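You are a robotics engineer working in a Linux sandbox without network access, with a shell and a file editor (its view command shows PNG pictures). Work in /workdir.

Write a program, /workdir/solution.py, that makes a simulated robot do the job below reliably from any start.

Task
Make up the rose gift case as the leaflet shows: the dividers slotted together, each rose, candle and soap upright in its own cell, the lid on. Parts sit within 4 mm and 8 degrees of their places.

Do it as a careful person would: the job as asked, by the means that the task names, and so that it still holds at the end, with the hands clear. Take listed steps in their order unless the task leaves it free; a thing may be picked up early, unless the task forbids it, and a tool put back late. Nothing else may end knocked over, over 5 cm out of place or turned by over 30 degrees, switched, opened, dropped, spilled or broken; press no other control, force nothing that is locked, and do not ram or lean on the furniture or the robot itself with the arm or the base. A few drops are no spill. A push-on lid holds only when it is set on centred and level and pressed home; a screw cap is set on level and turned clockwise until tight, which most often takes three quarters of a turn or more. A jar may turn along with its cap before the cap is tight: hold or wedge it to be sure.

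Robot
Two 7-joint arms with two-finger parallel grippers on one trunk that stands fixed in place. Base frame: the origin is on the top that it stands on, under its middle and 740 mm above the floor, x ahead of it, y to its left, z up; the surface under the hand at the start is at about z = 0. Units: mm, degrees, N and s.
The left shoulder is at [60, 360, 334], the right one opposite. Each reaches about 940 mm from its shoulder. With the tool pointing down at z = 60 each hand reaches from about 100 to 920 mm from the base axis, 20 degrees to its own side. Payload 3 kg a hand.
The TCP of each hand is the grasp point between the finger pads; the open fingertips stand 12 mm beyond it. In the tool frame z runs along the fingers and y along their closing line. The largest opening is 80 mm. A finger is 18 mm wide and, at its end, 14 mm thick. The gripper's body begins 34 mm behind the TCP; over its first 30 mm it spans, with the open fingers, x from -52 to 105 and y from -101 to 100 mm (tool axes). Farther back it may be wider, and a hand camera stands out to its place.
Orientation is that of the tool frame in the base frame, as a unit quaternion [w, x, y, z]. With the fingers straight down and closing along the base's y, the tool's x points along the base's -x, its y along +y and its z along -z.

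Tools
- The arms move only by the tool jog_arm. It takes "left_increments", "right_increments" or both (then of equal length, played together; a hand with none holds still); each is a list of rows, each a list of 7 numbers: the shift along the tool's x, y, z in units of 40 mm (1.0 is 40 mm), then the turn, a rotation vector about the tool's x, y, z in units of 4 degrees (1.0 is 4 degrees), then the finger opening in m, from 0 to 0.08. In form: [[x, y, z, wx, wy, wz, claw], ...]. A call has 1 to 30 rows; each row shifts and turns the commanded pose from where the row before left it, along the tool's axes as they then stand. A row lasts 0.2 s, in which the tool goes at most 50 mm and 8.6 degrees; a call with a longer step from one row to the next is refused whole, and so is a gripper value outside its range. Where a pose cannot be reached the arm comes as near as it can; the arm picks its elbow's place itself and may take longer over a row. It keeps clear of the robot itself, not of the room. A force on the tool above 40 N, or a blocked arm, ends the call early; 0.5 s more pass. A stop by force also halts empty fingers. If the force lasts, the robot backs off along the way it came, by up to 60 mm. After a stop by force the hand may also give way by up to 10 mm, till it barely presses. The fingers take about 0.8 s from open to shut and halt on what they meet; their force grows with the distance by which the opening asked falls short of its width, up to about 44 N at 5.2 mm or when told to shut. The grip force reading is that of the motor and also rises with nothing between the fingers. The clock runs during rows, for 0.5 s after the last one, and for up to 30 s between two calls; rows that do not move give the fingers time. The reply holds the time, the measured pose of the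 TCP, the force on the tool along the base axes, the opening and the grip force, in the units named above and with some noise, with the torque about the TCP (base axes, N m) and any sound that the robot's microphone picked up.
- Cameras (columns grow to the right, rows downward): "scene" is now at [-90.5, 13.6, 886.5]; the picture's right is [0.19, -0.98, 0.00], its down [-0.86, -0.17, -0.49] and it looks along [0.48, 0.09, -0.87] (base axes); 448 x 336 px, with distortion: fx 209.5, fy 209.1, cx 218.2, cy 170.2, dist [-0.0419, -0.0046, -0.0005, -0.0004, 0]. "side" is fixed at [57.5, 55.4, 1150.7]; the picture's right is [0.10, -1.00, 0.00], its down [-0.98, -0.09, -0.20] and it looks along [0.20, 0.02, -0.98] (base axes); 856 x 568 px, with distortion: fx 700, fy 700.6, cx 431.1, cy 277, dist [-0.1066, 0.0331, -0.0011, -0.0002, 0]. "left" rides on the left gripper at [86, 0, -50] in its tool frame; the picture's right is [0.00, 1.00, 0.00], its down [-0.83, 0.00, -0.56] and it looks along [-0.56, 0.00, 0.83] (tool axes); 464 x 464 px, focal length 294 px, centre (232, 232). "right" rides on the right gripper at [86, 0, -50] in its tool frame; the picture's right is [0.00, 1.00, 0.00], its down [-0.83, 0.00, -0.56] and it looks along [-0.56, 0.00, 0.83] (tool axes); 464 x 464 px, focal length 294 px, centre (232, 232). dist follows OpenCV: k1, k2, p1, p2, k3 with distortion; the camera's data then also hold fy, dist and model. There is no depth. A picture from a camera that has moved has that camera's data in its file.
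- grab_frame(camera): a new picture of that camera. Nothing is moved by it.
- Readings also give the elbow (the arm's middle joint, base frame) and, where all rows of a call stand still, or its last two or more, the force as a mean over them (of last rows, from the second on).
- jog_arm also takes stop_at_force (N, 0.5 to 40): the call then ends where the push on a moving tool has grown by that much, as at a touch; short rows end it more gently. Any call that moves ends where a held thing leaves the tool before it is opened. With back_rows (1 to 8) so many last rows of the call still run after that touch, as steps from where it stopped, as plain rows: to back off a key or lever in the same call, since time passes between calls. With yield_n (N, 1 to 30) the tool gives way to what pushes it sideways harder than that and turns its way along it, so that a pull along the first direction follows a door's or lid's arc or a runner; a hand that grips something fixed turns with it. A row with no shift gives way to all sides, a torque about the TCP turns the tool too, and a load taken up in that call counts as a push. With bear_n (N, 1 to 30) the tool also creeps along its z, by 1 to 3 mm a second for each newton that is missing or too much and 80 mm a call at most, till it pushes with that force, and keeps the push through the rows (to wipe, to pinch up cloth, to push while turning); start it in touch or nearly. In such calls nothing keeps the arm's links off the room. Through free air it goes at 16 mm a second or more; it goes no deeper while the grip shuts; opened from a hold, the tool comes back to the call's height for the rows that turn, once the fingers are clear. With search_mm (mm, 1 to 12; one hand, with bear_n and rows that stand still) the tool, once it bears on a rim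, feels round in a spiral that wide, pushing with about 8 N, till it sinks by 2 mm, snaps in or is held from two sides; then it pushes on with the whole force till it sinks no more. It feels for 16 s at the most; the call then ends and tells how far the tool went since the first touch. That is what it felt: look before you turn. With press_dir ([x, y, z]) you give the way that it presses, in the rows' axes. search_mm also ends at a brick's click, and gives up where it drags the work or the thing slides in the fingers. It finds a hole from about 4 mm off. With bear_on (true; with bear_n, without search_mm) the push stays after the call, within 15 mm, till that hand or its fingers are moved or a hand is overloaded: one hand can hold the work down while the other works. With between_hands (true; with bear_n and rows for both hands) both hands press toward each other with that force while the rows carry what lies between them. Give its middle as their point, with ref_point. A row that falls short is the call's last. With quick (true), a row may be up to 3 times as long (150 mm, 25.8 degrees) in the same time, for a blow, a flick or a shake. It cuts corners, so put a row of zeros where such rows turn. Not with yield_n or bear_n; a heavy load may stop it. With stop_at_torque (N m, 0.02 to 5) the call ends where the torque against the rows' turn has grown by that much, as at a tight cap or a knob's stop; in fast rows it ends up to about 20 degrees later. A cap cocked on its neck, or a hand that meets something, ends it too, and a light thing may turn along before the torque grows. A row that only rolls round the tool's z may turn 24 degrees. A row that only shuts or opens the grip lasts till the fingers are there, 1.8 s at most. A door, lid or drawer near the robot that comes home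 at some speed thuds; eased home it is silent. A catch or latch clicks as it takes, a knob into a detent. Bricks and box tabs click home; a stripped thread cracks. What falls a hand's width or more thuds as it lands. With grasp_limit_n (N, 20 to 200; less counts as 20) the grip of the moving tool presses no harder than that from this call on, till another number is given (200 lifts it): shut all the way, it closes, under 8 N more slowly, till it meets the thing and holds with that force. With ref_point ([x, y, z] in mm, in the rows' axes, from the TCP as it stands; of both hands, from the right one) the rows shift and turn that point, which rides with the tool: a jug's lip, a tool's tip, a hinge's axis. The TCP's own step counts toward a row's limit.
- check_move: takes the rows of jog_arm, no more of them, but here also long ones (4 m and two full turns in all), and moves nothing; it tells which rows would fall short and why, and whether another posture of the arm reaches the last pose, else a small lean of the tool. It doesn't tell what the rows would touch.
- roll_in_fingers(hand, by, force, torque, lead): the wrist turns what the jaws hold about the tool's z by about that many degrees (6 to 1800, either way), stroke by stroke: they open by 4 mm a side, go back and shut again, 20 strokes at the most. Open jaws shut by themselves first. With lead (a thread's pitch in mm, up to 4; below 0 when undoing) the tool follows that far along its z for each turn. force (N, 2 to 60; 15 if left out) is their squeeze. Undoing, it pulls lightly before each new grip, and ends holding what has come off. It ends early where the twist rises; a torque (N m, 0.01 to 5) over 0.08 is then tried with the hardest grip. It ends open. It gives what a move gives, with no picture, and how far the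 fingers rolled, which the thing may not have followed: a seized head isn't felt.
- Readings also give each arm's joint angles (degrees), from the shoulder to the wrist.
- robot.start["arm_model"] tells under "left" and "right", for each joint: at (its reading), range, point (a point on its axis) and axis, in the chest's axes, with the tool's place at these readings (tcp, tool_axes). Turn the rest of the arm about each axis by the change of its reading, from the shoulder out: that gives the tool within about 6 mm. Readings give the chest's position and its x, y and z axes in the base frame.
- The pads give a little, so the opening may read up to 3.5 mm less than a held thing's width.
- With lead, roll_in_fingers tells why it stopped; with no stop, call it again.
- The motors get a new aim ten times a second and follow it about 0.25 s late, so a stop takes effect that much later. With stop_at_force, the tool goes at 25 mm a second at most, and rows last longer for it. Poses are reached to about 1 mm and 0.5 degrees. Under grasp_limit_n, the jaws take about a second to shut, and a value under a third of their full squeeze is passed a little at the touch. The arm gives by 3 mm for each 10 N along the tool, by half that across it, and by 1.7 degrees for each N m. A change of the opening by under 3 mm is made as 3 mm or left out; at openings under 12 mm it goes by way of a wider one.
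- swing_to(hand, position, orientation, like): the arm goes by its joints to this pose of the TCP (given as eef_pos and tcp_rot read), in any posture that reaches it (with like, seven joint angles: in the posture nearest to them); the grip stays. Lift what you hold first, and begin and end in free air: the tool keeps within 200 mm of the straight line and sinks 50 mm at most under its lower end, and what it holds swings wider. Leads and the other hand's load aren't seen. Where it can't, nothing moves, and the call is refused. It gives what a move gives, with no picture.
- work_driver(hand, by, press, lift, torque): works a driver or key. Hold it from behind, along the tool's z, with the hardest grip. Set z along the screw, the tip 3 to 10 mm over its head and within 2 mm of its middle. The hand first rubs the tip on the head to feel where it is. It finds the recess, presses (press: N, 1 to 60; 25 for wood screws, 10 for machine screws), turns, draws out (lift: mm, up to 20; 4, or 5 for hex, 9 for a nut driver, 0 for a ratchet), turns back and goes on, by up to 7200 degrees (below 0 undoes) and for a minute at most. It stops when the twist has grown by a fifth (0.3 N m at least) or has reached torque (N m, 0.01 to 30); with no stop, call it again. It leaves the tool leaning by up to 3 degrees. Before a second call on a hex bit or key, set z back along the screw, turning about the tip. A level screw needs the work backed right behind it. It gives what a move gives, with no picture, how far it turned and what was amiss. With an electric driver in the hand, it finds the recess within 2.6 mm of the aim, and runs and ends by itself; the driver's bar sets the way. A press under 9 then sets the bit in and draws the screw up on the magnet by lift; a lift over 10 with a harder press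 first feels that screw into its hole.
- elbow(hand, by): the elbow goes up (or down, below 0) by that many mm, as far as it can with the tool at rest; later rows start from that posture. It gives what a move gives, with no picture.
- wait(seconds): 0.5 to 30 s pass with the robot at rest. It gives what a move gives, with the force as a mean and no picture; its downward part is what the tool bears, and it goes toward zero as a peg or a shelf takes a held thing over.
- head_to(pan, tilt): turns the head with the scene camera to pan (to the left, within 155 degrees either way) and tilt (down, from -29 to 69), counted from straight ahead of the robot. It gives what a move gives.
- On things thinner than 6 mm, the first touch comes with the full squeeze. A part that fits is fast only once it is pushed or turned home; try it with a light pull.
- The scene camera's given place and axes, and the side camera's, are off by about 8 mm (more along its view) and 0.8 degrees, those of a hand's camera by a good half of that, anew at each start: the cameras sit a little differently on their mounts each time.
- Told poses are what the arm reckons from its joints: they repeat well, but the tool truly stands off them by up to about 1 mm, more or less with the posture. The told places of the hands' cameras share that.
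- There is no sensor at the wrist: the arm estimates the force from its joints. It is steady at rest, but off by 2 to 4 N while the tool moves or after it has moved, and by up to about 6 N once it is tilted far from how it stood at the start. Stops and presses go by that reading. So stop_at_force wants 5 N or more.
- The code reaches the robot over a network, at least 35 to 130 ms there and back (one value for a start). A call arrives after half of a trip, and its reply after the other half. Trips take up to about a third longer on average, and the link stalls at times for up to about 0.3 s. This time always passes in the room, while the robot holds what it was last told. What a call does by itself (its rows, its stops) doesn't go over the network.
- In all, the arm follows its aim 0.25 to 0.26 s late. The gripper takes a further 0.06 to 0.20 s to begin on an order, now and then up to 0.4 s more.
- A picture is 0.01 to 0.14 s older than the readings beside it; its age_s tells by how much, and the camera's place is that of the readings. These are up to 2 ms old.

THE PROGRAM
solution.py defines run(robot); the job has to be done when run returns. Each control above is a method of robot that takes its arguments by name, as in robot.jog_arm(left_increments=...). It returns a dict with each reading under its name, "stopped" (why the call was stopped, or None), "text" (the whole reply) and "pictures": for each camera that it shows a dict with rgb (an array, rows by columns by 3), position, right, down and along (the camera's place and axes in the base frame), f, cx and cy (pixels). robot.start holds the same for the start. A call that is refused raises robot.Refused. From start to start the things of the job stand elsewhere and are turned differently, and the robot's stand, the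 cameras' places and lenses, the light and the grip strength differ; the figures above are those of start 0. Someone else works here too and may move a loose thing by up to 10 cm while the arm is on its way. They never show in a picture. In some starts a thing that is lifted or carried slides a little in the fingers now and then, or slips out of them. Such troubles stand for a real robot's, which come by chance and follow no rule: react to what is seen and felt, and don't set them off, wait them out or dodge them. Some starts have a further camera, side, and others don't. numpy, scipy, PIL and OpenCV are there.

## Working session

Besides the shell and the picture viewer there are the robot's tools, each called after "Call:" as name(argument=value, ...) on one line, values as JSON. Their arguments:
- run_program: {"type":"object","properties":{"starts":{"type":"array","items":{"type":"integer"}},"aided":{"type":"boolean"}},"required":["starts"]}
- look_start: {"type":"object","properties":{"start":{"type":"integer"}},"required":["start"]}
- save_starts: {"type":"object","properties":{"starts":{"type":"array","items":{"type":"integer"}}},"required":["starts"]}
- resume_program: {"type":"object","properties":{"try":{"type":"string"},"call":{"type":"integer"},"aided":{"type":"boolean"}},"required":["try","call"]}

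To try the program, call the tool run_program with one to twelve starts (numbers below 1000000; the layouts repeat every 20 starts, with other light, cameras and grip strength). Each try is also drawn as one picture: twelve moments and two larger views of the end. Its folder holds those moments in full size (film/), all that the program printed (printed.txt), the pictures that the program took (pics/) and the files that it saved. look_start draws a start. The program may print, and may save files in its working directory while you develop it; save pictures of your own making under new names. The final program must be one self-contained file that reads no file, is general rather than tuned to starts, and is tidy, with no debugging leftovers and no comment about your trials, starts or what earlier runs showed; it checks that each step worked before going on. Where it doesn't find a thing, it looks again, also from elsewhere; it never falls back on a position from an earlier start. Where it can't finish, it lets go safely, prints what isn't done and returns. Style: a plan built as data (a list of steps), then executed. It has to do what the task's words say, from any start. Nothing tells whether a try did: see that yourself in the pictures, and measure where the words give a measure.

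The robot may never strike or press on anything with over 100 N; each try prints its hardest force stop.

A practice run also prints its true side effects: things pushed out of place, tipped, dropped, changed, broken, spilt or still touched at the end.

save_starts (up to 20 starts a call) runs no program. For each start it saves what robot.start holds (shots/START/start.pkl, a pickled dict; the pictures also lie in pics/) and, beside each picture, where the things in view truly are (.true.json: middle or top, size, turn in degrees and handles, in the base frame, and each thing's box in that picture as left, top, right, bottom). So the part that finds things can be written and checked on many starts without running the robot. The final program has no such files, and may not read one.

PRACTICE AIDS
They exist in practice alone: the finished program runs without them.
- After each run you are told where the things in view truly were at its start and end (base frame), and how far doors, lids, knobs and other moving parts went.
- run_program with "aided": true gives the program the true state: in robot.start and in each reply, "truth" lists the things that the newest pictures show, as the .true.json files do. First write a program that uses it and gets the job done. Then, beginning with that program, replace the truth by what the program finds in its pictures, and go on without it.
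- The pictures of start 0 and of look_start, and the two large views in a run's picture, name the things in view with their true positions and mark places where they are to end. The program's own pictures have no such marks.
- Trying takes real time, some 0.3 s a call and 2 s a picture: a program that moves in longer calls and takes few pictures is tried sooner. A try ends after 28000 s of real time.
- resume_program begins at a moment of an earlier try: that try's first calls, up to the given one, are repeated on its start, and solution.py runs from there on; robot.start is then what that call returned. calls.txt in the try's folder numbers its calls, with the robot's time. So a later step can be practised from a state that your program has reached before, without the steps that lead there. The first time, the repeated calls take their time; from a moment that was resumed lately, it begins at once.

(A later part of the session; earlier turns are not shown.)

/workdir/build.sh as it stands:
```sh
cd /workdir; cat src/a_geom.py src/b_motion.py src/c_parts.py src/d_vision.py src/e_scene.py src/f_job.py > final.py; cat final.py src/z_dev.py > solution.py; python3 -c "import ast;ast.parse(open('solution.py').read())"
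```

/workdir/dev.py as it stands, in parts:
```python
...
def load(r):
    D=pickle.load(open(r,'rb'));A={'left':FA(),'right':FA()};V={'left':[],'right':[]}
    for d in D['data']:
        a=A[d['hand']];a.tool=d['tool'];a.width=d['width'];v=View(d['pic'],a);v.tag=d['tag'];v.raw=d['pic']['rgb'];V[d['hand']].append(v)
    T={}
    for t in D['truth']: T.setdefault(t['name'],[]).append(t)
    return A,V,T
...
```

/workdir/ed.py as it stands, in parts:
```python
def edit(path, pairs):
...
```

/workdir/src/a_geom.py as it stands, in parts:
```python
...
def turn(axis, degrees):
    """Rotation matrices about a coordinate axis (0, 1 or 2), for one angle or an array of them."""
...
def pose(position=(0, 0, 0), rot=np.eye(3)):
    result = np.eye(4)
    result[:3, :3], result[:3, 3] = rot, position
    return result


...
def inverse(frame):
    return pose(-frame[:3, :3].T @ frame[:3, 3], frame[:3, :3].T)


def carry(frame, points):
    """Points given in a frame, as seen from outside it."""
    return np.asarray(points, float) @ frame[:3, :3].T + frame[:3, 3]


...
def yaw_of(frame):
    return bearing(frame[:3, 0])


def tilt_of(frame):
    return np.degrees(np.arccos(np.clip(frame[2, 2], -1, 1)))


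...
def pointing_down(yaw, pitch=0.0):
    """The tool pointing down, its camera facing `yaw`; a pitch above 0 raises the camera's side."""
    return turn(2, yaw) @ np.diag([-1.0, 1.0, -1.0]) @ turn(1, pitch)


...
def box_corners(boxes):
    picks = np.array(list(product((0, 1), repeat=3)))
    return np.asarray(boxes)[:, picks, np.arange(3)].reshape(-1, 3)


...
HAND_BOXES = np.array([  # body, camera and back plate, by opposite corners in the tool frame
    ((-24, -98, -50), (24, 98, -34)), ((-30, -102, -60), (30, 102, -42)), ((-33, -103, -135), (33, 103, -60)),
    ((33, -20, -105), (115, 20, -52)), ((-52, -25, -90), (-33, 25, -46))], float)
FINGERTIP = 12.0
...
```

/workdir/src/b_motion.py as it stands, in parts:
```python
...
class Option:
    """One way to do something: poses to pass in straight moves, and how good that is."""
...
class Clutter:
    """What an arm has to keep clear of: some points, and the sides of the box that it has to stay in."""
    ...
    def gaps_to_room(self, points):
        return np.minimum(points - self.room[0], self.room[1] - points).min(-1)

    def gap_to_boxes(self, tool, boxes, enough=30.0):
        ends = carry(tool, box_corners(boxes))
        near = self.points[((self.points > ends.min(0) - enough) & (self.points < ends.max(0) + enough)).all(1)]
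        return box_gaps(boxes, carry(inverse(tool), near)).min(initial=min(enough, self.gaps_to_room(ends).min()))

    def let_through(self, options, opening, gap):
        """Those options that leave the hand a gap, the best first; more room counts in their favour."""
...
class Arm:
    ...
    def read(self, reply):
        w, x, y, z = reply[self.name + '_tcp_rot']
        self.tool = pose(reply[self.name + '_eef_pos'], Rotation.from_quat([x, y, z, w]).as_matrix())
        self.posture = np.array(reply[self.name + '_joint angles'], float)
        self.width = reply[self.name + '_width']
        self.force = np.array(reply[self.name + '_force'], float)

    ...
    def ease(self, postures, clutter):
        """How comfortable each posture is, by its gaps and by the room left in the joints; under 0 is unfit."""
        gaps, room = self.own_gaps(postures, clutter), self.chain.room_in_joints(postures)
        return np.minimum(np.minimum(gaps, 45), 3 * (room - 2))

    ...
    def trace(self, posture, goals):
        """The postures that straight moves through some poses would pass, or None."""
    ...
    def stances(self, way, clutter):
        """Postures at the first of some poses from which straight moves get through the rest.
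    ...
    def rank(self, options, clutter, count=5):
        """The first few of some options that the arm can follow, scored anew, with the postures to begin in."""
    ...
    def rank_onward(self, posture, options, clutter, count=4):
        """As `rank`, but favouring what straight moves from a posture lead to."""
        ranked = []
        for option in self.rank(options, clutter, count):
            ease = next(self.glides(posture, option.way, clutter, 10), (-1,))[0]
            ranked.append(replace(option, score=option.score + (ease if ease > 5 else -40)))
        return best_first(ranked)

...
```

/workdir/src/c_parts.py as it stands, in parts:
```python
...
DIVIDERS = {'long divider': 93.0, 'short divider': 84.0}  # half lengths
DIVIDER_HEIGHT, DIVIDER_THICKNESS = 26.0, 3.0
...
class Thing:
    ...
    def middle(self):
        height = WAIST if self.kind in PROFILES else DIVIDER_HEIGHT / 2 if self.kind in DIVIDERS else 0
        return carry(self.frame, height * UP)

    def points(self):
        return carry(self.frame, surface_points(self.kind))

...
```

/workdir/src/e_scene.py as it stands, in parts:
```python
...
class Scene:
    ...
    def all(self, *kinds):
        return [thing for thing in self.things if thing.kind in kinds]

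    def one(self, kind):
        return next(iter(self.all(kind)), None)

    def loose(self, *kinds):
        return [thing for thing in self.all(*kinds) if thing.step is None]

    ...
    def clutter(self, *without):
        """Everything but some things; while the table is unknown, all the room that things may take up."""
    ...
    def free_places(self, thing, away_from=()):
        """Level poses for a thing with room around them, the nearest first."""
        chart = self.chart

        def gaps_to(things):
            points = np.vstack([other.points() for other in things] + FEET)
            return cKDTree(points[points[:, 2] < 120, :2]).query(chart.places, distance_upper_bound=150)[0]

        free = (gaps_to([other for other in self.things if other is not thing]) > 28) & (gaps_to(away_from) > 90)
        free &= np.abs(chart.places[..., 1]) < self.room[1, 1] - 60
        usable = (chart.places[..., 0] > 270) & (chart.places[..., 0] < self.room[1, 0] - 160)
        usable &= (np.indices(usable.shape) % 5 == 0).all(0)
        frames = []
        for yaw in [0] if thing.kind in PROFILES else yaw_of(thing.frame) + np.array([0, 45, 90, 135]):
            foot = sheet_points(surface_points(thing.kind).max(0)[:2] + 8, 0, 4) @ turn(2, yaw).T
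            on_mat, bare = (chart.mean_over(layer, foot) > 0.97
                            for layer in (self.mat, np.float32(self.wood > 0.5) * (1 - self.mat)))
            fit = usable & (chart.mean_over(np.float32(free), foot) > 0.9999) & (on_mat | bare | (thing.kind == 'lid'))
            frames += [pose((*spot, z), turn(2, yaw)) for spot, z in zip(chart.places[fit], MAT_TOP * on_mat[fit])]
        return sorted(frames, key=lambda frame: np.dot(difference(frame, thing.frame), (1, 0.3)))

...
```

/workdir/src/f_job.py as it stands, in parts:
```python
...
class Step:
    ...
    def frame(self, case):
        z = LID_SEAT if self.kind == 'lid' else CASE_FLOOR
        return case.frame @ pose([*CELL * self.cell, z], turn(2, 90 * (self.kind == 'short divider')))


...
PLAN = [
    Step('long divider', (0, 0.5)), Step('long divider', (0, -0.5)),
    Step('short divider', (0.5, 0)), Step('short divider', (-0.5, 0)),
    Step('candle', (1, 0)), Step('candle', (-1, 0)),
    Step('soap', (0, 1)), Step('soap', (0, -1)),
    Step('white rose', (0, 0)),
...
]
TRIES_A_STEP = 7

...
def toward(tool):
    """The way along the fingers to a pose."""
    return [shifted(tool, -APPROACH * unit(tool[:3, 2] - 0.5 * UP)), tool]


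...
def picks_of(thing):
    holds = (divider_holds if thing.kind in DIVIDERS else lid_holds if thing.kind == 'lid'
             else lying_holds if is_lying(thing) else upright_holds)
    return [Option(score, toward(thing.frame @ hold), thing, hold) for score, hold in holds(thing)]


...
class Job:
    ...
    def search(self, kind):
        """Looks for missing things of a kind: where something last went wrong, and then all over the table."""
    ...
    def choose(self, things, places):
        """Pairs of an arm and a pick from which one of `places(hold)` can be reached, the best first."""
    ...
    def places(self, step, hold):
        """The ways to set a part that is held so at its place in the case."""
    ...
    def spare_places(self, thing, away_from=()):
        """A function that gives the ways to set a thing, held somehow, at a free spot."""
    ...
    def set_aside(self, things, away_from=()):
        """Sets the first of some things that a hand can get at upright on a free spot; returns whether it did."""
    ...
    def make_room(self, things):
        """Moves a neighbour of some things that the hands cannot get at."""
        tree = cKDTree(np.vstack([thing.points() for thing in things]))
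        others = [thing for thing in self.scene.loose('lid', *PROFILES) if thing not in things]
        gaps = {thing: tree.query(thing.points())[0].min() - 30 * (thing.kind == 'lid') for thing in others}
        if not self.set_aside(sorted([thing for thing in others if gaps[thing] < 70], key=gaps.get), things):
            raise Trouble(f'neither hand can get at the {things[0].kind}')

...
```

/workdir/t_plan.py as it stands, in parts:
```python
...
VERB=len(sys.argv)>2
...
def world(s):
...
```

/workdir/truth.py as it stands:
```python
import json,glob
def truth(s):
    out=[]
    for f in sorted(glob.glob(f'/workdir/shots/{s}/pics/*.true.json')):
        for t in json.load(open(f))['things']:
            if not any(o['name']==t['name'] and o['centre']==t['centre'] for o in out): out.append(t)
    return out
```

```bash
cd /workdir && sed -n 95,108p src/b_motion.py; cat src/z_dev.py; cat t_plan.py; cat dev.py; cat lg.sh; cat ed.py
```

```text
    def look(self):
        """A picture from the hand's camera, once the arm has come to rest."""
        self.read(self.robot.wait(seconds=0.5))
        return View(self.robot.grab_frame(camera=self.name)['pictures'][self.name], self)

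    def boxes(self, opening=None):
        return np.vstack([HAND_BOXES, finger_boxes(self.width if opening is None else opening), self.load])

    def body(self):
        """The whole arm as balls, for the other one to keep clear of."""
        links = as_balls(self.chain.balls(*self.chain.frames(self.posture))[0], BALL_RADIUS)
        hand = [(0, -65, -75), (0, 0, -75), (0, 65, -75), (75, 0, -75), (0, -30, -20), (0, 30, -20)]
        return np.vstack([links, as_balls(carry(self.tool, hand), 55)])



import pickle, time, traceback
np.set_printoptions(linewidth=250, suppress=True, precision=1)
_LOG = open('log.txt', 'w'); _DATA = []; _STATE = dict(n=0, truth=None, t=0, call=0)
def LOG(*a):
    print(*[round(float(x), 2) if isinstance(x, (float, np.floating)) else x for x in a], file=_LOG, flush=True)
def SNAP(arm, tag):
    _STATE['tag'] = tag; arm.look()
class Spy:
    def __init__(s, r): s._r = r; s.start = r.start; s.Refused = r.Refused
    def __getattr__(s, n):
        f = getattr(s._r, n)
        def g(**k):
            _STATE['call'] += 1
            try: o = f(**k)
            except Exception as e:
                LOG('  ##', n, 'REFUSED', e); raise
            h = k.get('hand') or ('left' if 'left_increments' in k else 'right')
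            if o.get('truth'): _STATE['truth'] = o['truth']
            if n == 'check_move':
                if 'short' in o['text']: LOG('  ##', n, o['text'][:150])
            elif n not in ('grab_frame', 'wait'):
                LOG('  ##', _STATE['call'], n[:5], h[0], o['time_s'], np.array(o[h + '_eef_pos']), np.round(o[h + '_joint angles']).astype(int), len(k.get(h + '_increments', [])), 'F', np.array(o[h + '_force']), 'w', o[h + '_width'], o['stopped'] or '', o['text'][o['text'].find('sound'):][:60] if 'sound' in o['text'] else '')
            return o
        return g
_look = Arm.look
def look(self):
    _STATE['truth'] = None
    v = _look(self); tag = _STATE.pop('tag', None) or '/'.join(f.name for f in traceback.extract_stack()[-6:-1] if f.name not in ('run', 'views_of', 'go_look', '<listcomp>'))
    job = _STATE['job']; v.number = len(_DATA)
    _DATA.append(dict(tag=tag, hand=self.name, pic=v.picture, tool=v.tool, width=v.width, lens=self.lens.copy(), cast=self.cast.copy(), truth=_STATE['truth'],
                      things=[(t.kind, t.frame.copy(), t.step and (t.step.kind, t.step.cell)) for t in job.scene.things], held=job.held and (job.held.kind, job.hold.copy())))
    LOG('  pic', v.number, tag)
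    return v
Arm.look = look
_vinit = View.__init__
def vinit(self, picture, arm): self.picture = picture; _vinit(self, picture, arm)
View.__init__ = vinit
_jinit = Job.__init__
def jinit(self, robot): _STATE['job'] = self; _jinit(self, robot)
Job.__init__ = jinit
_run = run
def run(robot):
    t0 = time.process_time()
    try: _run(Spy(robot))
    except BaseException:
        LOG(traceback.format_exc()); print(traceback.format_exc()[-600:])
    finally:
        LOG('cpu', time.process_time() - t0)
        for d in _DATA:
            p = dict(d['pic']); p['rgb'] = cv2.imencode('.png', np.asarray(p['rgb']))[1]; d['pic'] = p
        pickle.dump(dict(data=_DATA, start={k: v for k, v in robot.start.items() if k != 'pictures'}), open('data.pkl', 'wb'))
# offline planner test on true layouts
import pickle,sys,time
from truth import truth
def LOG(*a): print('    ',*a) if VERB else None
def SNAP(*a): pass
VERB=len(sys.argv)>2
for f in("a_geom","b_motion","c_parts","d_vision","e_scene","f_job"): exec(open(f'src/{f}.py').read())
np.set_printoptions(linewidth=200,suppress=True,precision=0)
class R: pass
def world(s):
    r=R();r.start=pickle.load(open(f'shots/{s}/start.pkl','rb'));j=Job(r)
    for a in j.arms:
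        T=pose((400,a.side*470,560),pointing_down(a.side*20));P=a.chain.postures(T);a.posture=P[np.abs(P[:,[2,4]]).sum(1).argmin()];a.tool=a.aim=T
        j.other(a).neighbour=a.body()
    j.use=lambda arm: setattr(j,'arm',arm) or arm
    j.scene.room[:,1]=-700,700;j.scene.wood+=1
    for t in truth(s):
        n=t['name'];c=np.array(t['centre']);y=t.get('yaw',0)
        if n=='gift case': j.scene.things.append(Thing('case',pose([*c[:2],0],turn(2,y))))
        elif n=='clear case lid': j.scene.things.append(Thing('lid',pose([*c[:2],8],turn(2,y))))
        elif 'leaflet' in n: j.scene.things.append(Thing('leaflet',pose([c[0]-75,c[1],0])))
        elif 'divider' in n: j.scene.things.append(Thing(n,pose([*c[:2],8],turn(2,y))))
        elif n in('rose bloom','round soap','votive candle'):
            k={'rose bloom':'red rose','round soap':'soap','votive candle':'candle'}[n]
            j.scene.things.append(Thing(k,pose([*c[:2],8 if c[2]>24 else 0])))
    j.scene.all('red rose')[0].kind='white rose'
    return j
if __name__=='__main__':
  for s in eval(sys.argv[1]):
    j=world(s);out=[];t0=time.time()
    for step in PLAN:
        ch=j.choose(j.scene.loose(step.kind),lambda h:j.places(step,h))
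        if not ch: out.append('FAIL '+str(step));continue
        j.arm,p=ch[0]
        e=j.arm.ease(j.arm.trace(p.posture,p.way),j.scene.clutter()).min()
        out.append(f"{j.arm.name[0]}{e:.0f}"+('F' if abs(p.posture[4])>80 else '')+(f"[{-(pose(rot=turn(2,-yaw_of(p.hold)+180))@p.hold)[0,3]:.0f},{p.hold[2,3]:.0f},{180-tilt_of(p.hold):.0f}]" if step.kind in DIVIDERS else ''))
        p.thing.frame=step.frame(j.scene.one('case'));p.thing.step=step
    print(s,*out,f'{time.time()-t0:.0f}s',flush=True)
import pickle,glob,time,sys
for f in("a_geom","b_motion","c_parts","d_vision","e_scene"): exec(open(f'src/{f}.py').read())
from mont import mont
np.set_printoptions(linewidth=200,suppress=True,precision=2)
def LOG(*a): pass
class FA:
    def __init__(s): s.lens=np.zeros(6);s.cast=np.zeros(2)
def load(r):
    D=pickle.load(open(r,'rb'));A={'left':FA(),'right':FA()};V={'left':[],'right':[]}
    for d in D['data']:
        a=A[d['hand']];a.tool=d['tool'];a.width=d['width'];v=View(d['pic'],a);v.tag=d['tag'];v.raw=d['pic']['rgb'];V[d['hand']].append(v)
    T={}
    for t in D['truth']: T.setdefault(t['name'],[]).append(t)
    return A,V,T
def tagged(V,*t): return [v for v in V if v.tag in t]
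RUNS=sorted(glob.glob('runs/00[56]*/data.pkl'))
def dots(im,v,P,c=(0,255,0),k=1):
    for p in (v.project(P)+.5)*k-.5:
        if abs(p).max()<3000: cv2.circle(im,tuple((p*8).round().astype(int)),4,c,-1,shift=3)
def bgr(v,k=1): return cv2.resize(v.raw[...,::-1],None,fx=k,fy=k,interpolation=cv2.INTER_CUBIC)
def loadcal(r):
    cal=pickle.load(open('v/cal.pkl','rb'));A,V,T=load(r)
    for h in A:
        A[h].cast,A[h].lens,c=cal[r,h]
        for v in V[h]: v.refresh()
    return A,V,T,c
def crop(v,P,mm,size=300,pts=None):
    c=v.project(np.array(P,float));z=norm(v.eye-P);k=size/(mm*294/z)
    M=np.array([[k,0,size/2-k*c[0]],[0,k,size/2-k*c[1]]]);im=cv2.warpAffine(v.raw[...,::-1],M,(size,size),flags=cv2.INTER_CUBIC)
    if pts is not None:
        for p in (v.project(pts)-c)*k+size/2: cv2.circle(im,tuple((p*8).round().astype(int)),5,(0,255,0),-1,shift=3)
    return im
PAL=np.array([(90,160,210),(60,70,110),(160,255,255),(255,255,255),(200,150,130),(255,60,170),(0,0,255),(0,160,0),(0,140,255)],'u1')
def labcrop(v,P,mm,size=300,pts=None):
    raw=v.raw;v.raw=PAL[v.labels][...,::-1].copy();v.raw[v.free<.5]//=2;im=crop(v,P,mm,size,pts);v.raw=raw;return im
def rep(run):
    D=pickle.load(open(glob.glob(f'runs/{run}/data.pkl')[0],'rb'))
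    class L(list):
        def __getitem__(s,k):
            if isinstance(k,slice): return [s[i] for i in range(*k.indices(len(s)))]
            d=list.__getitem__(s,k)
            if 'v' not in d:
                a=FA();a.tool=d['tool'];a.width=d['width'];a.name=d['hand']
                last=[e for e in D['data'] if e['hand']==d['hand']][-1];a.lens=last['lens'];a.cast=last['cast']
                p=dict(d['pic']);p['rgb']=cv2.imdecode(p['rgb'],1);v=View(p,a);v.raw=p['rgb'];v.tag=d['tag'];v.truth=d['truth'] or [];v.things=[Thing(*t) for t in d['things']];v.held=d['held'];v.n=k;d['v']=v
            return d['v']
    return L(D['data'])
def solids(v,*k): return [t.points() for t in v.things if t.kind in k]
grep -v -e '##' -e '  pic' runs/$1/log.txt | cut -c1-${2:-170}
def edit(path, pairs):
    s=open(path).read()
    for a,b in pairs:
        if isinstance(a,tuple):
            assert s.count(a[0])==1,(path,a[0],s.count(a[0]))
            i=s.index(a[0]);j=s.index(a[1],i) if a[1] else len(s);s=s[:i]+b+s[j:]
        else:
            assert s.count(a)==1,(path,a,s.count(a))
            s=s.replace(a,b)
    open(path,'w').write(s)
```

```bash
cd /workdir && cat > t_plan2.py <<'E'
exec(open('t_plan.py').read().split("if __name__")[0])
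def desc(j,p,kind):
    e=j.arm.ease(j.arm.trace(p.posture,p.way),j.scene.clutter()).min()
    return f"{j.arm.name[0]}{e:.0f}"+('F' if abs(p.posture[4])>80 else '')+(f"[{-(pose(rot=turn(2,-yaw_of(p.hold)+180))@p.hold)[0,3]:.0f},{p.hold[2,3]:.0f},{180-tilt_of(p.hold):.0f}]" if kind in DIVIDERS else '')
def sim(s):
    j=world(s);out=[];t0=time.time()
    def take(things,places):
        ch=j.choose(things,places)
        if not ch: return False
        j.arm,j.pick=ch[0];out.append(j.pick.thing.kind[0]+':'+desc(j,j.pick,j.pick.thing.kind));return True
    def put_down(places):
        p=j.pick;o=j.arm.rank_onward(p.posture,places(p.hold),j.scene.clutter(p.thing),6)[0]
        p.thing.frame=o.way[1]@inverse(p.hold);out.append(f'->{p.thing.frame[:2,3]}')
    j.take,j.put_down=take,put_down
    for step in PLAN:
        for k in range(5):
            things=j.scene.loose(step.kind)
            if take(things,lambda h:j.places(step,h)):
                j.pick.thing.frame=step.frame(j.scene.one('case'));j.pick.thing.step=step;break
            try: j.set_aside(things) or j.make_room(things)
            except Trouble as e: out.append('FAIL '+str(e));break
        else: out.append('LOOP '+str(step))
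    print(s,*out,f'{time.time()-t0:.0f}s',flush=True)
for s in eval(sys.argv[1]): sim(s)
E
(OMP_NUM_THREADS=1 python3 t_plan2.py '[4,16]' & OMP_NUM_THREADS=1 python3 t_plan2.py '[11,0]'; wait); python3 - <<'E'
import sys; sys.path.insert(0,'/workdir')
from truth import truth
for s in (4,11,16):
    print(s,[(t['name'][:6],[round(x) for x in t['centre'][:2]],round(t.get('yaw',0))) for t in truth(s) if 'divider' in t['name'] or 'case' in t['name']])
E
```

```text
11 l:r1[-80,27,24] l:l25 ->[465. 425.] FAIL neither hand can get at the long divider s:l34[45,24,12] s:l20[55,24,12] c:l45 c:l45 s:r45 r:r45 ->[ 465. -450.] r:l45 ->[ 365. -275.] FAIL neither hand can get at the soap w:l45 r:l45 r:l45 r:l45 r:r45 l:l45 37s
4 l:r45 ->[465. 325.] l:l5F[72,24,12] l:l7[-80,24,45] ->[315. 300.] l:r45[18,28,0] s:l4[12,19,0] r:l45 ->[ 440. -325.] w:r22F ->[ 340. -475.] c:l45 ->[ 490. -150.] s:l10[-74,27,24] ->[ 290. -275.] s:l43[12,24,0] c:l45 c:l45 s:l45 s:r45 w:r18F r:l45 r:l45 r:r45 r:l45 l:l45 57s
0 l:r3[45,24,12] l:l25F[72,28,0] s:l45[12,19,0] s:l45[12,19,0] c:l45 c:l45 s:r45 s:r45 w:l45 r:r45 r:r45 r:r43 r:l45 l:l45 36s
16 l:r23[72,28,0] l:l16 ->[465. 400.] l:r39[60,24,12] s:l40[12,19,0] s:l44[55,24,0] c:l45 c:l45 s:l45 s:r45 w:l45 r:l45 r:l45 r:l45 r:r45 l:l45 33s
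4 [('gift c', [352, -18], 163), ('long d', [206, 342], -99), ('short ', [224, -329], -87), ('long d', [246, 336], -99), ('short ', [264, -327], -87), ('clear ', [384, 315], -99), ('gift c', [623, -38], -90)]
11 [('gift c', [348, 11], 114), ('long d', [199, 340], -103), ('short ', [213, -287], -89), ('long d', [239, 331], -103), ('short ', [253, -287], -89), ('clear ', [394, 379], 91), ('gift c', [343, -286], -89)]
16 [('gift c', [350, 55], -90), ('long d', [200, 296], -84), ('short ', [228, -248], -86), ('long d', [240, 300], -84), ('short ', [268, -245], -86), ('clear ', [366, 296], 7), ('gift c', [635, 55], -90)]
```

```bash
cd /workdir && python3 - <<'E'
from truth import truth
for t in truth(11): print(t['name'],[round(x) for x in t['centre']],t.get('size'),t.get('yaw'),t.get('tilt'))
E
ls shots/11 shots/11/pics; cat truth.py
```

```text
gift case [348, 11, 16] [208.0, 190.0, 31.0] 114.0 0
long divider [199, 340, 21] [186.0, 3.0, 26.0] -103.0 0
short divider [213, -287, 21] [168.0, 3.0, 26.0] -89.0 0
long divider [239, 331, 21] [186.0, 3.0, 26.0] -103.0 0
short divider [253, -287, 21] [168.0, 3.0, 26.0] -89.0 0
votive candle [297, -185, 28] [38.0, 37.0, 40.0] 128.0 0
votive candle [316, -303, 28] [38.0, 37.0, 40.0] -14.0 0
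rose bloom [325, -399, 29] [41.0, 40.0, 42.0] 157.0 0
rose bloom [378, -180, 29] [41.0, 40.0, 42.0] 89.0 0
rose bloom [409, -263, 29] [41.0, 40.0, 42.0] 9.0 0
rose bloom [387, -363, 29] [41.0, 40.0, 42.0] -89.0 0
round soap [458, -207, 27] [41.0, 40.0, 38.0] -89.0 0
round soap [502, -282, 25] [41.0, 40.0, 38.0] -108.0 24
rose bloom [460, -363, 29] [41.0, 40.0, 42.0] -89.0 0
clear case lid [394, 379, 48] [206.0, 188.0, 80.0] 91.0 0
gift case trimmings board [343, -286, 9] [240.0, 300.0, 17.0] -89.0 0
shots/11:
pics
start.pkl

shots/11/pics:
000_left.json
000_left.png
000_left.true.json
000_right.json
000_right.png
000_right.true.json
000_scene.json
000_scene.png
000_scene.true.json
000_side.json
000_side.png
000_side.true.json
import json,glob
def truth(s):
    out=[]
    for f in sorted(glob.glob(f'/workdir/shots/{s}/pics/*.true.json')):
        for t in json.load(open(f))['things']:
            if not any(o['name']==t['name'] and o['centre']==t['centre'] for o in out): out.append(t)
    return out
```

```bash
cd /workdir && cat src/probe.py; ls runs; cut -c1-220 runs/011*/printed.txt | head -70
```

```text
def LOG(*a): pass
def run(robot):
    import pickle
    job = Job(robot); out = []
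    for arm in job.arms:
        arm.move(shifted(arm.aim, [min(0, 520 - arm.aim[0, 3]), 0, max(0, 330 - arm.aim[2, 3])]), speed=200)
        job.other(arm).neighbour = arm.body()
    for name in ('right', 'left'):
        arm = [a for a in job.arms if a.name == name][0]
        job.use(arm); arm.grip(12)
        for yaw in ((90, -90) if name == 'right' else (-90, 90, 0)):
            P = pose((330, 250, 150), pointing_down(yaw + 8))
            ok = arm.reach([P], job.scene.clutter())
            print(name, yaw, ok, arm.posture)
            if not ok: continue
            for y, z, pitch in product((200, 250, 300, 360), (39, 100), (0, -24, 24, 45)):
                rot = pointing_down(yaw + 8, pitch)
                goals = [pose((x, y, z), rot) for x in np.linspace(320, 140, 31)[:30]]
                rows, at = [], arm.aim
                for g in goals:
                    st = inverse(at) @ g; at = g
                    rows.append([float(v) for v in [*st[:3, 3] / 40, *rotation_vector(st[:3, :3]) / 4, 0.012]])
                text = robot.check_move(**{name + '_increments': rows})['text']
                out.append(dict(name=name, yaw=yaw, y=y, z=z, pitch=pitch, goals=goals, text=text, posture=arm.posture.copy(), other=job.other(arm).posture.copy()))
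    pickle.dump(out, open('probe.pkl', 'wb'))
002_start8
003_start1
004_start1
005_start13
005_start8
006_start0
006_start1
006_start10
006_start11
006_start14
006_start15
006_start17
006_start18
006_start2
006_start4
006_start5
006_start9
007_start2
007_start7
008_start2
008_start7
009_start13
009_start2
009_start4
009_start7
010_start0
010_start13
010_start4
010_start7
011_start4
right 90 True [ 29.9  41.8  42.7  98.2 -34.1  53.7 -11.8]
right -90 True [  28.    43.    45.1   98.1  -36.5   54.3 -190.6]
left -90 True [-22.8 -36.2  59.9 171.8  51.3  40.8 -93.9]
left 90 True [-25.8 -39.1  63.5 171.2  54.4  43.9  84.1]
left 0 True [-23.1 -36.5  60.2 171.7  51.6  41.1  -4.3]
```

```bash
cd /workdir && python3 - <<'E'
import pickle,re,numpy as np
D=pickle.load(open('runs/011_start4/probe.pkl','rb'))
print(D[8]['text'][:700])
for d in D:
    m=re.search(r'[Rr]ows? (\d+)',d['text'])
    first=int(m.group(1)) if 'short' in d['text'] and m else None
    print(d['name'][0],d['yaw'],d['y'],d['z'],d['pitch'],first and round(d['goals'][first-1][0,3]),end=' | ')
    if d['pitch']==45: print()
E
```

```text
right hand would fall short: row 28, 29, 30 (row 28: the arm would meet the other arm; short by 8.0 mm and 0.0 degrees; no clear posture reaches the last pose from here; it does with the tool turned by [-4.0, 30.0, 0.0] degrees about the base axes)
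r 90 200 39 0 None | r 90 200 39 -24 None | r 90 200 39 24 164 | r 90 200 39 45 218 | 
r 90 200 100 0 None | r 90 200 100 -24 None | r 90 200 100 24 188 | r 90 200 100 45 266 | 
r 90 250 39 0 158 | r 90 250 39 -24 None | r 90 250 39 24 230 | r 90 250 39 45 320 | 
r 90 250 100 0 170 | r 90 250 100 -24 None | r 90 250 100 24 242 | r 90 250 100 45 314 | 
r 90 300 39 0 242 | r 90 300 39 -24 224 | r 90 300 39 24 260 | r 90 300 39 45 320 | 
r 90 300 100 0 242 | r 90 300 100 -24 224 | r 90 300 100 24 266 | r 90 300 100 45 320 | 
r 90 360 39 0 260 | r 90 360 39 -24 254 | r 90 360 39 24 320 | r 90 360 39 45 320 | 
r 90 360 100 0 254 | r 90 360 100 -24 254 | r 90 360 100 24 320 | r 90 360 100 45 320 | 
r -90 200 39 0 170 | r -90 200 39 -24 194 | r -90 200 39 24 None | r -90 200 39 45 None | 
r -90 200 100 0 158 | r -90 200 100 -24 188 | r -90 200 100 24 None | r -90 200 100 45 None | 
r -90 250 39 0 188 | r -90 250 39 -24 242 | r -90 250 39 24 170 | r -90 250 39 45 None | 
r -90 250 100 0 182 | r -90 250 100 -24 242 | r -90 250 100 24 None | r -90 250 100 45 None | 
r -90 300 39 0 242 | r -90 300 39 -24 260 | r -90 300 39 24 224 | r -90 300 39 45 200 | 
r -90 300 100 0 242 | r -90 300 100 -24 266 | r -90 300 100 24 224 | r -90 300 100 45 200 | 
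r -90 360 39 0 254 | r -90 360 39 -24 320 | r -90 360 39 24 254 | r -90 360 39 45 248 | 
r -90 360 100 0 254 | r -90 360 100 -24 320 | r -90 360 100 24 254 | r -90 360 100 45 248 | 
l -90 200 39 0 170 | l -90 200 39 -24 182 | l -90 200 39 24 None | l -90 200 39 45 None | 
l -90 200 100 0 254 | l -90 200 100 -24 278 | l -90 200 100 24 None | l -90 200 100 45 None | 
l -90 250 39 0 182 | l -90 250 39 -24 236 | l -90 250 39 24 176 | l -90 250 39 45 None | 
l -90 250 100 0 284 | l -90 250 100 -24 308 | l -90 250 100 24 206 | l -90 250 100 45 None | 
l -90 300 39 0 242 | l -90 300 39 -24 266 | l -90 300 39 24 230 | l -90 300 39 45 200 | 
l -90 300 100 0 302 | l -90 300 100 -24 314 | l -90 300 100 24 254 | l -90 300 100 45 200 | 
l -90 360 39 0 260 | l -90 360 39 -24 266 | l -90 360 39 24 260 | l -90 360 39 45 248 | 
l -90 360 100 0 314 | l -90 360 100 -24 320 | l -90 360 100 24 284 | l -90 360 100 45 248 | 
l 90 200 39 0 None | l 90 200 39 -24 None | l 90 200 39 24 200 | l 90 200 39 45 242 | 
l 90 200 100 0 254 | l 90 200 100 -24 None | l 90 200 100 24 278 | l 90 200 100 45 296 | 
l 90 250 39 0 194 | l 90 250 39 -24 176 | l 90 250 39 24 242 | l 90 250 39 45 254 | 
l 90 250 100 0 284 | l 90 250 100 -24 206 | l 90 250 100 24 308 | l 90 250 100 45 308 | 
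l 90 300 39 0 242 | l 90 300 39 -24 230 | l 90 300 39 24 260 | l 90 300 39 45 260 | 
l 90 300 100 0 302 | l 90 300 100 -24 254 | l 90 300 100 24 314 | l 90 300 100 45 320 | 
l 90 360 39 0 260 | l 90 360 39 -24 254 | l 90 360 39 24 260 | l 90 360 39 45 260 | 
l 90 360 100 0 314 | l 90 360 100 -24 284 | l 90 360 100 24 320 | l 90 360 100 45 320 | 
l 0 200 39 0 170 | l 0 200 39 -24 200 | l 0 200 39 24 146 | l 0 200 39 45 None | 
l 0 200 100 0 254 | l 0 200 100 -24 236 | l 0 200 100 24 170 | l 0 200 100 45 None | 
l 0 250 39 0 194 | l 0 250 39 -24 248 | l 0 250 39 24 182 | l 0 250 39 45 152 | 
l 0 250 100 0 284 | l 0 250 100 -24 320 | l 0 250 100 24 200 | l 0 250 100 45 164 | 
l 0 300 39 0 248 | l 0 300 39 -24 290 | l 0 300 39 24 212 | l 0 300 39 45 176 | 
l 0 300 100 0 302 | l 0 300 100 -24 320 | l 0 300 100 24 224 | l 0 300 100 45 170 | 
l 0 360 39 0 266 | l 0 360 39 -24 320 | l 0 360 39 24 230 | l 0 360 39 45 188 | 
l 0 360 100 0 314 | l 0 360 100 -24 320 | l 0 360 100 24 230 | l 0 360 100 45 170 | 
```

```bash
cd /workdir && cat > t_exh.py <<'E'
exec(open('t_plan.py').read().split("if __name__")[0])
s=int(sys.argv[1]);j=world(s);VERB=False
sc=j.scene
kind='long divider'
ds=sorted(sc.all(kind),key=lambda t:t.frame[0,3]);sc.things.remove(ds[1]);d=ds[0]
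if sys.argv[2]=='nolid': sc.things.remove(sc.one('lid'))
cl=sc.clutter();cl2=sc.clutter(d)
for flip,pitch in product((0,180),(-45,-30,-15,0,15,30,45,55,65)):
  row=[]
  for offset in (-86,-80,-72,-45,0,45,72,80,86):
    depth=14
    height = DIVIDER_HEIGHT - depth + FINGERTIP * np.cos(np.radians(pitch))
    hold=pose(rot=turn(2, flip)) @ pose((-offset, 0, height), pointing_down(0, pitch))
    o=Option(0,toward(d.frame@hold))
    ok=cl2.let_through([o],12,2)
    r=''
    for a in j.arms:
        st=a.stances(o.way,cl)
        r+=a.name[0]+(f'{a.ease(a.trace(st[0][1],o.way),cl).min():2.0f}' if st else '--')
    row.append(('' if ok else 'x')+r)
  print(flip,pitch,*[f'{r:>8}' for r in row])
E
OMP_NUM_THREADS=1 python3 t_exh.py 11 nolid
```

```text
0 -45  xr--l--  xr--l--  xr--l--  xr--l--  xr--l--  xr--l--  xr--l 2  xr--l10  xr--l15
0 -30   r--l--   r--l--   r--l--   r--l--   r--l--   r--l--   r--l--   r--l--   r--l--
0 -15   r--l--   r--l--   r--l--   r--l--   r--l--   r--l--   r--l--   r--l--   r--l--
0 0   r--l--   r--l--   r--l--   r--l--   r--l--   r--l--   r--l--   r--l--   r--l--
0 15   r--l--   r--l--   r--l--   r--l--   r--l--   r--l--   r--l--   r--l--   r--l--
0 30   r--l--   r--l--   r--l--   r--l--   r--l--   r--l--   r--l--   r--l--   r--l--
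0 45   r--l--   r--l--   r--l--   r--l--   r--l--   r--l--   r--l--   r--l--   r--l--
0 55   r--l 1   r--l--   r--l--   r--l--   r--l--   r--l--   r--l--   r--l--   r--l--
0 65  xr--l 9  xr--l 3  xr--l--  xr--l--  xr--l--  xr--l--  xr--l--  xr--l--  xr--l--
180 -45  xr--l--  xr--l--  xr--l--  xr--l--  xr--l--  xr--l--  xr--l--  xr--l--  xr--l--
180 -30   r--l--   r--l--   r--l--   r--l--   r--l--   r--l--   r--l--   r--l--   r--l--
180 -15   r--l--   r--l--   r--l--   r--l--   r--l--   r--l--   r--l--   r--l--   r--l--
180 0   r--l--   r--l--   r--l--   r--l--   r--l--   r--l--   r--l--   r--l--   r--l--
180 15   r--l--   r--l--   r--l--   r--l--   r--l--   r--l--   r--l--   r--l--   r--l--
180 30   r--l--   r--l--   r--l--   r--l--   r--l--   r--l--   r--l--   r--l--   r--l--
180 45   r--l15   r--l10   r--l 2   r--l--   r--l--   r--l--   r--l--   r--l--   r--l--
180 55   r--l--   r--l 0   r--l 8   r--l--   r--l--   r--l--   r--l--   r--l--   r--l--
180 65  xr--l--  xr--l--  xr--l--  xr--l--  xr--l--  xr--l--  xr--l--  xr--l--  xr--l--
```

```bash
cd /workdir && cat > t_dbg.py <<'E'
exec(open('t_plan.py').read().split("if __name__")[0])
s=11;j=world(s);VERB=True
sc=j.scene
kind='long divider'
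ds=sorted(sc.all(kind),key=lambda t:t.frame[0,3]);ds[1].frame=PLAN[0].frame(sc.one('case'));ds[1].step=PLAN[0];d=ds[0]
sc.one('lid').frame[:3,3]=(465,425,0)
cl=sc.clutter()
fit=sc.clutter(d).let_through(picks_of(d),12,2);print(len(fit))
a=j.arms[1]
sp=j.spare_places(d)
print([f[:3,3] for f in sc.free_places(d)[:36:3]])
for p in a.rank(fit,cl,20):
    print(p.score,p.hold[:3,3],tilt_of(p.hold),p.posture,len(j.places(PLAN[1],p.hold)),len(a.rank_onward(p.posture,j.places(PLAN[1],p.hold),cl)),len(sp(p.hold)),len(a.rank_onward(p.posture,sp(p.hold),cl)))
E
OMP_NUM_THREADS=1 python3 t_dbg.py
```

```text
80
[array([290., 350.,   0.]), array([290., 300.,   0.]), array([290., 400.,   0.]), array([290., 425.,   0.]), array([315., 300.,   0.]), array([290., 225.,   0.]), array([315., 475.,   0.]), array([290., 225.,   0.]), array([315., 500.,   0.]), array([290., 525.,   0.]), array([365., 250.,   0.]), array([340., 225.,   0.])]
-11.062047494523275 [-80.   0.  20.] 135.0 [-41.   1.  -4. 168.  27.  55.   7.] 0 0 9 4
-16.114746338113356 [-80.   0.  24.] 135.0 [-38.  -0.  -8. 168.  27.  56.   8.] 0 0 9 4
```

```bash
cd /workdir && cat > t_dbg.py <<'E'
exec(open('t_plan.py').read().split("if __name__")[0])
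s=11;j=world(s);VERB=True
sc=j.scene
kind='long divider'
ds=sorted(sc.all(kind),key=lambda t:t.frame[0,3]);ds[1].frame=PLAN[0].frame(sc.one('case'));ds[1].step=PLAN[0];d=ds[0]
lid=sc.one('lid')
for f in sc.free_places(lid,[d])[:36:3]:
    lid.frame=f
    print(f[:3,3],yaw_of(f),len(j.choose([d],j.spare_places(d))))
E
OMP_NUM_THREADS=1 python3 t_dbg.py
```

```text
     choose 80 []
[440. 375.   0.] 91.0 0
     choose 80 [('l', -34), ('l', -36)]
[440. 350.   0.] 91.0 2
     choose 80 [('l', -17), ('l', -18)]
[465. 375.   0.] 91.0 2
     choose 80 [('l', -17), ('l', -18)]
[465. 400.   0.] 91.0 2
     choose 80 [('l', -37), ('l', -43)]
[440. 350.   0.] -179.0 2
     choose 80 [('l', 25), ('l', 28)]
[465. 425.   0.] 91.0 2
     choose 80 [('l', 16), ('l', 15)]
[465. 325.   0.] 91.0 2
     choose 80 [('l', 1), ('l', 19)]
[440. 425.   0.] -179.0 2
     choose 78 []
[465. 425.   0.] 136.0 0
     choose 80 [('l', -17), ('l', -18)]
[490. 400.   0.] 91.0 2
     choose 80 [('l', 12), ('l', 28)]
[465. 400.   0.] -179.0 2
     choose 80 [('l', 25), ('l', 25)]
[440. 300.   0.] 136.0 2
```

```bash
cd /workdir && python3 - <<'E'
exec(open('ed.py').read())
edit('src/e_scene.py',[("(gaps_to(away_from) > 90)","(gaps_to(away_from) > 125)")])
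edit('src/f_job.py',[("- 30 * (thing.kind == 'lid')","- 50 * (thing.kind == 'lid')"),("TRIES_A_STEP = 7","TRIES_A_STEP = 10")])
E
sed -i 's/for k in range(5)/for k in range(8)/' t_plan2.py
(OMP_NUM_THREADS=1 python3 t_plan2.py '[4,16,1,3,5,7,9,13,15,17,19]' > /tmp/p1 & OMP_NUM_THREADS=1 python3 t_plan2.py '[11,0,2,6,8,10,12,14,18]' > /tmp/p2; wait); cat /tmp/p1 /tmp/p2 | sed 's/[crws]:[lr]45 /. /g'
```

```text
4 l:l24 ->[490. 325.] l:l5F[72,24,12] l:l6[-80,20,45] ->[290. 350.] l:r27[18,24,0] s:l4[12,19,0] . ->[ 440. -325.] w:r22F ->[ 365. -500.] s:l10[-74,27,24] ->[ 290. -400.] s:l26[45,24,0] . . . . w:r37F . . . . l:l45 48s
16 l:r23[72,28,0] l:l16 ->[465. 425.] l:r39[60,24,12] s:l40[12,19,0] s:l44[55,24,0] . . . . . . . . . l:l45 33s
1 l:r14[72,28,0] l:l30 ->[465. 400.] l:r12[-80,27,24] s:l45[12,19,0] s:l45[45,24,0] . . . . . . . . r:r35 l:l45 29s
3 l:r44[18,28,0] l:r31[18,28,0] s:l2[55,24,12] s:r3F[66,24,12] . . . . w:r16F . . . r:r35 l:r45 27s
5 l:r45[72,24,12] l:r45[72,24,0] s:l9[45,24,0] s:r20F[66,24,0] . . . . w:r34 . . . r:r44 l:r45 25s
7 l:r45[45,28,0] l:r44[45,28,0] s:l45[55,24,0] s:l45[66,24,12] . . . . . . . . . l:r45 28s
9 l:r35[72,24,12] l:r22[72,24,12] s:l31[55,24,12] s:l29[66,24,12] . . . s:r44 . . . . . l:l24 35s
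13 l:r27[72,24,12] l:r20[72,24,12] s:l13[66,24,12] s:l0[66,24,12] . . . . . . . . r:r14F l:l18 50s
15 l:r38[60,24,0] l:r31[72,24,0] s:l4[55,24,12] FAIL neither hand can get at the short divider . . . . w:r17F . . . r:r25 l:r45 37s
17 l:r41[60,28,0] l:r40[72,28,0] s:l45[12,19,0] s:l45[45,24,0] . . . . . . . . . l:r45 34s
19 l:l20F[45,28,0] l:l-3F[72,24,0] s:l45[12,19,0] s:l45[45,24,0] . . . . . . . r:r39 . l:l39 28s
11 l:r1[-80,27,24] l:l25 ->[465. 425.] l:l10[-80,20,45] ->[290. 300.] l:r36[18,24,0] s:l42[55,24,12] s:l20[55,24,12] . . . . ->[ 440. -450.] . ->[ 315. -275.] FAIL neither hand can get at the soap . . . . r:r42 l:l45 38s
0 l:r3[45,24,12] l:l25F[72,28,0] s:l45[12,19,0] s:l45[12,19,0] . . . . . . . r:r43 . l:l45 29s
2 l:r45[60,28,0] l:r45[72,28,0] s:l21[55,24,0] s:l4[66,24,12] . . . . w:r27F . . . r:r32 l:r45 28s
6 l:r38[72,24,12] l:r17[72,24,12] s:l45[12,19,12] s:l45[45,24,12] . . . . . . . . . l:l30 29s
8 l:r44[18,19,0] l:r44[18,24,0] s:l20[66,24,12] w:r22F ->[ 340. -525.] FAIL neither hand can get at the short divider . . . . w:r31F . . . r:r22 l:r45 33s
10 l:r38[72,28,0] l:r8[72,28,0] s:l45[45,24,0] s:l45[45,24,0] c:r40 . . . . . r:r43 . . l:r45 28s
12 l:r44[60,24,0] l:r44[72,24,0] s:l21[55,24,0] s:l4[66,24,12] . . . . . . . . r:r32 l:r45 28s
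14 l:r19[60,24,12] l:r6[-80,27,24] s:l41[55,24,0] s:l21[55,24,12] . . . . . . . . . l:l45 41s
18 l:l24F[18,28,0] l:l19F[45,28,0] s:l45[12,19,12] s:l45[12,19,12] . . . . . . r:r42 . . l:l25 40s
```

```bash
cd /workdir && python3 - <<'E'
from truth import truth
for s in range(20):
    L=sorted([t for t in truth(s) if 'divider' in t['name']],key=lambda t:(t['name'],t['centre'][0]))
    print(s,[(t['name'][:1],[round(x) for x in t['centre'][:2]],round(t.get('yaw',0))) for t in L[::2]])
E
cat > t_exh.py <<'E'
exec(open('t_plan.py').read().split("if __name__")[0])
s=int(sys.argv[1]);j=world(s);VERB=False
sc=j.scene
kind=sys.argv[2]+' divider'
ds=sorted(sc.all(kind),key=lambda t:t.frame[0,3]);sc.things.remove(ds[1]);d=ds[0]
cl=sc.clutter();cl2=sc.clutter(d)
for flip,pitch in product((0,180),(-45,-30,-15,0,15,30,38,45,55,65)):
  row=[]
  for offset in (-78,-74,-66,-45,0,45,66,74,78):
    depth=12
    height = DIVIDER_HEIGHT - depth + FINGERTIP * np.cos(np.radians(pitch))
    hold=pose(rot=turn(2, flip)) @ pose((-offset, 0, height), pointing_down(0, pitch))
    o=Option(0,toward(d.frame@hold))
    ok=cl2.let_through([o],12,2)
    r=''
    for a in j.arms:
        st=a.stances(o.way,cl)
        r+=a.name[0]+(f'{a.ease(a.trace(st[0][1],o.way),cl).min():2.0f}' if st else '--')
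    row.append(('' if ok else 'x')+r)
  print(flip,pitch,*[f'{r:>8}' for r in row])
E
(OMP_NUM_THREADS=1 python3 t_exh.py 15 short > /tmp/p1 & OMP_NUM_THREADS=1 python3 t_exh.py 8 short > /tmp/p2; wait); cat /tmp/p1 /tmp/p2
```

```text
0 [('l', [228, 427], -93), ('s', [209, -179], -96)]
1 [('l', [216, 367], -78), ('s', [227, -233], -90)]
2 [('l', [206, 270], -84), ('s', [230, -330], -90)]
3 [('l', [205, 216], -79), ('s', [220, -395], -89)]
4 [('l', [206, 342], -99), ('s', [224, -329], -87)]
5 [('l', [207, 239], -97), ('s', [230, -430], -90)]
6 [('l', [213, 325], -83), ('s', [227, -225], -91)]
7 [('l', [207, 243], -87), ('s', [223, -278], -91)]
8 [('l', [221, 192], -77), ('s', [210, -330], -91)]
9 [('l', [184, 298], -88), ('s', [180, -280], -90)]
10 [('l', [233, 319], -90), ('s', [219, -229], -89)]
11 [('l', [199, 340], -103), ('s', [213, -287], -89)]
12 [('l', [206, 247], -77), ('s', [230, -330], -90)]
13 [('l', [165, 296], -89), ('s', [174, -301], -86)]
14 [('l', [227, 374], -82), ('s', [218, -258], -74)]
15 [('l', [199, 275], -90), ('s', [216, -359], -91)]
16 [('l', [200, 296], -84), ('s', [228, -248], -86)]
17 [('l', [214, 305], -74), ('s', [230, -230], -90)]
18 [('l', [219, 448], -104), ('s', [208, -219], -95)]
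19 [('l', [225, 416], -94), ('s', [230, -230], -90)]
0 -45  xr--l--  xr--l--  xr--l--  xr--l--  xr--l--  xr--l--  xr--l--  xr 4l 4  xr 8l 6
0 -30   r--l--   r--l--   r--l--   r--l--   r--l--   r--l--   r--l--   r--l--   r--l--
0 -15   r--l--   r--l--   r--l--   r--l--   r--l--   r--l--   r--l--   r--l--   r--l--
0 0   r--l--   r--l--   r--l--   r--l--   r--l--   r--l--   r--l--   r--l--   r--l--
0 15   r--l--   r--l--   r--l--   r--l--   r--l--   r--l--   r--l--   r--l--   r--l--
0 30   r--l--   r--l--   r--l--  xr--l--   r--l--   r--l--   r--l--   r--l--   r--l--
0 38   r--l--   r--l--   r--l--  xr--l--   r--l--  xr--l--  xr--l--   r--l--   r--l--
0 45   r 1l--   r--l--   r--l--  xr--l--  xr--l--  xr--l--  xr--l--  xr--l--  xr--l--
0 55   r--l--   r--l--   r--l--  xr--l--  xr--l--  xr--l--  xr--l--  xr--l--  xr--l--
0 65  xr--l--  xr--l--  xr--l--  xr--l--  xr--l--  xr--l--  xr--l--  xr--l--  xr--l--
180 -45  xr--l--  xr--l--  xr--l--  xr--l--  xr--l--  xr--l--  xr--l--  xr--l--  xr 1l--
180 -30   r--l--   r--l--   r--l--   r--l--   r--l--  xr--l--   r--l--   r--l--   r--l--
180 -15   r--l--   r--l--   r--l--   r--l--   r--l--   r--l--   r--l--   r--l--   r--l--
180 0   r--l--   r--l--   r--l--   r--l--   r--l--   r--l--   r--l--   r--l--   r--l--
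180 15   r--l--   r--l--   r--l--   r--l--   r--l--   r--l--   r--l--   r--l--   r--l--
180 30   r--l--   r--l--   r--l--   r--l--   r--l--   r--l--   r--l--   r--l--   r--l--
180 38  xr--l 3  xr--l--  xr--l--  xr--l--   r--l--  xr--l--  xr--l--   r--l--   r--l--
180 45  xr 8l 5  xr 4l 4  xr--l--  xr--l--   r--l--  xr--l--  xr--l--  xr--l--  xr--l--
180 55  xr15l15  xr11l11  xr 5l 5  xr--l--   r--l--  xr--l--  xr--l--  xr--l--  xr--l--
180 65  xr22l19  xr18l18  xr11l11  xr--l--  xr--l--  xr--l--  xr--l--  xr--l--  xr--l--
0 -45  xr--l--  xr--l--  xr--l--  xr--l--  xr--l--  xr 1l 1  xr18l20  xr25l27  xr27l31
0 -30   r--l--   r--l--   r--l--   r--l--   r--l--   r--l--   r--l 8   r--l15   r--l19
0 -15   r--l--   r--l--   r--l--   r--l--   r--l--   r--l--   r--l--   r 3l 3   r 7l 7
0 0   r--l--   r--l--   r--l--   r--l--   r--l--   r--l--   r--l--   r--l--   r--l--
0 15   r--l--   r--l--   r--l--   r--l--   r--l--   r--l--   r--l--   r--l--   r--l--
0 30  xr--l--  xr--l--  xr--l--   r--l--   r--l--   r--l--   r--l--   r--l--   r--l--
0 38  xr--l--  xr--l--  xr--l--   r--l--   r--l--  xr--l--  xr--l--   r--l--   r--l--
0 45  xr--l--  xr--l--  xr--l--  xr--l--   r--l--  xr--l--  xr--l--  xr--l--  xr--l--
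0 55  xr--l--  xr--l--  xr--l--  xr--l--   r--l--  xr--l--  xr--l--  xr--l--  xr--l--
0 65  xr--l--  xr--l--  xr--l--  xr--l--  xr--l--  xr--l--  xr--l--  xr--l--  xr--l--
180 -45  xr--l--  xr--l--  xr--l--  xr--l--  xr--l--  xr--l--  xr--l--  xr--l--  xr--l--
180 -30   r--l--   r--l--   r--l--   r--l--   r--l--   r--l--  xr--l--  xr--l--  xr--l--
180 -15   r--l--   r--l--   r--l--   r--l--   r--l--   r--l--   r--l--   r--l--   r--l--
180 0   r--l--   r--l--   r--l--   r--l--   r--l--   r--l--   r--l--   r--l--   r--l--
180 15   r 7l 7   r 3l 3   r--l--   r--l--   r--l--   r--l--   r--l--   r--l--   r--l--
180 30   r--l19   r--l15   r--l 8   r--l--   r--l--   r--l--   r--l--   r--l--   r--l--
180 38   r 7l21   r 5l21   r 2l14   r--l--   r--l--  xr--l--  xr--l--   r--l--   r--l--
180 45  xr27l31  xr25l27   r18l20   r 1l 1   r--l--  xr--l--  xr--l--  xr--l--  xr--l--
180 55  xr38l23  xr35l23  xr27l23   r 8l 8   r--l--  xr--l--  xr--l--  xr--l--  xr--l--
180 65  xr29l18  xr29l17  xr29l17  xr15l15  xr--l--  xr--l--  xr--l--  xr--l--  xr--l--
```

```bash
cd /workdir && cat > t_dbg.py <<'E'
exec(open('t_plan.py').read().split("if __name__")[0])
s=15;j=world(s);VERB=False
sc=j.scene
kind='short divider'
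ds=sorted(sc.all(kind),key=lambda t:t.frame[0,3]);sc.things.remove(ds[1]);d=ds[0]
print(d.frame[:3,3],yaw_of(d.frame))
for flip,pitch,offset,depth in product((0,180),(45,55),(-74,),(12,)):
    height = DIVIDER_HEIGHT - depth + FINGERTIP * np.cos(np.radians(pitch))
    hold=pose(rot=turn(2, flip)) @ pose((-offset, 0, height), pointing_down(0, pitch))
    T=d.frame@hold
    print(flip,pitch,T[:3,3],[(t.kind,t.middle(),round(g)) for t in sc.things if t is not d and (g:=Clutter(t.points(),sc.room).gap_to_boxes(T,HAND_BOXES))<8 and g<Clutter(t.points()+999,sc.room).gap_to_boxes(T,HAND_BOXES)],Clutter(d.points(),sc.room).gaps_to_room(carry(T,box_corners(HAND_BOXES))).min())
E
OMP_NUM_THREADS=1 python3 t_dbg.py
```

```text
[ 216. -359.    8.] -91.0
0 45 [ 215. -433.   30.] [] 26.24264068711929
0 55 [ 215. -433.   29.] [] 12.671527005333104
180 45 [ 217. -285.   30.] [('candle', array([ 325., -246.,   28.]), -6)] 26.24264068711929
180 55 [ 217. -285.   29.] [('candle', array([ 325., -246.,   28.]), -8)] 12.671527005333104
```

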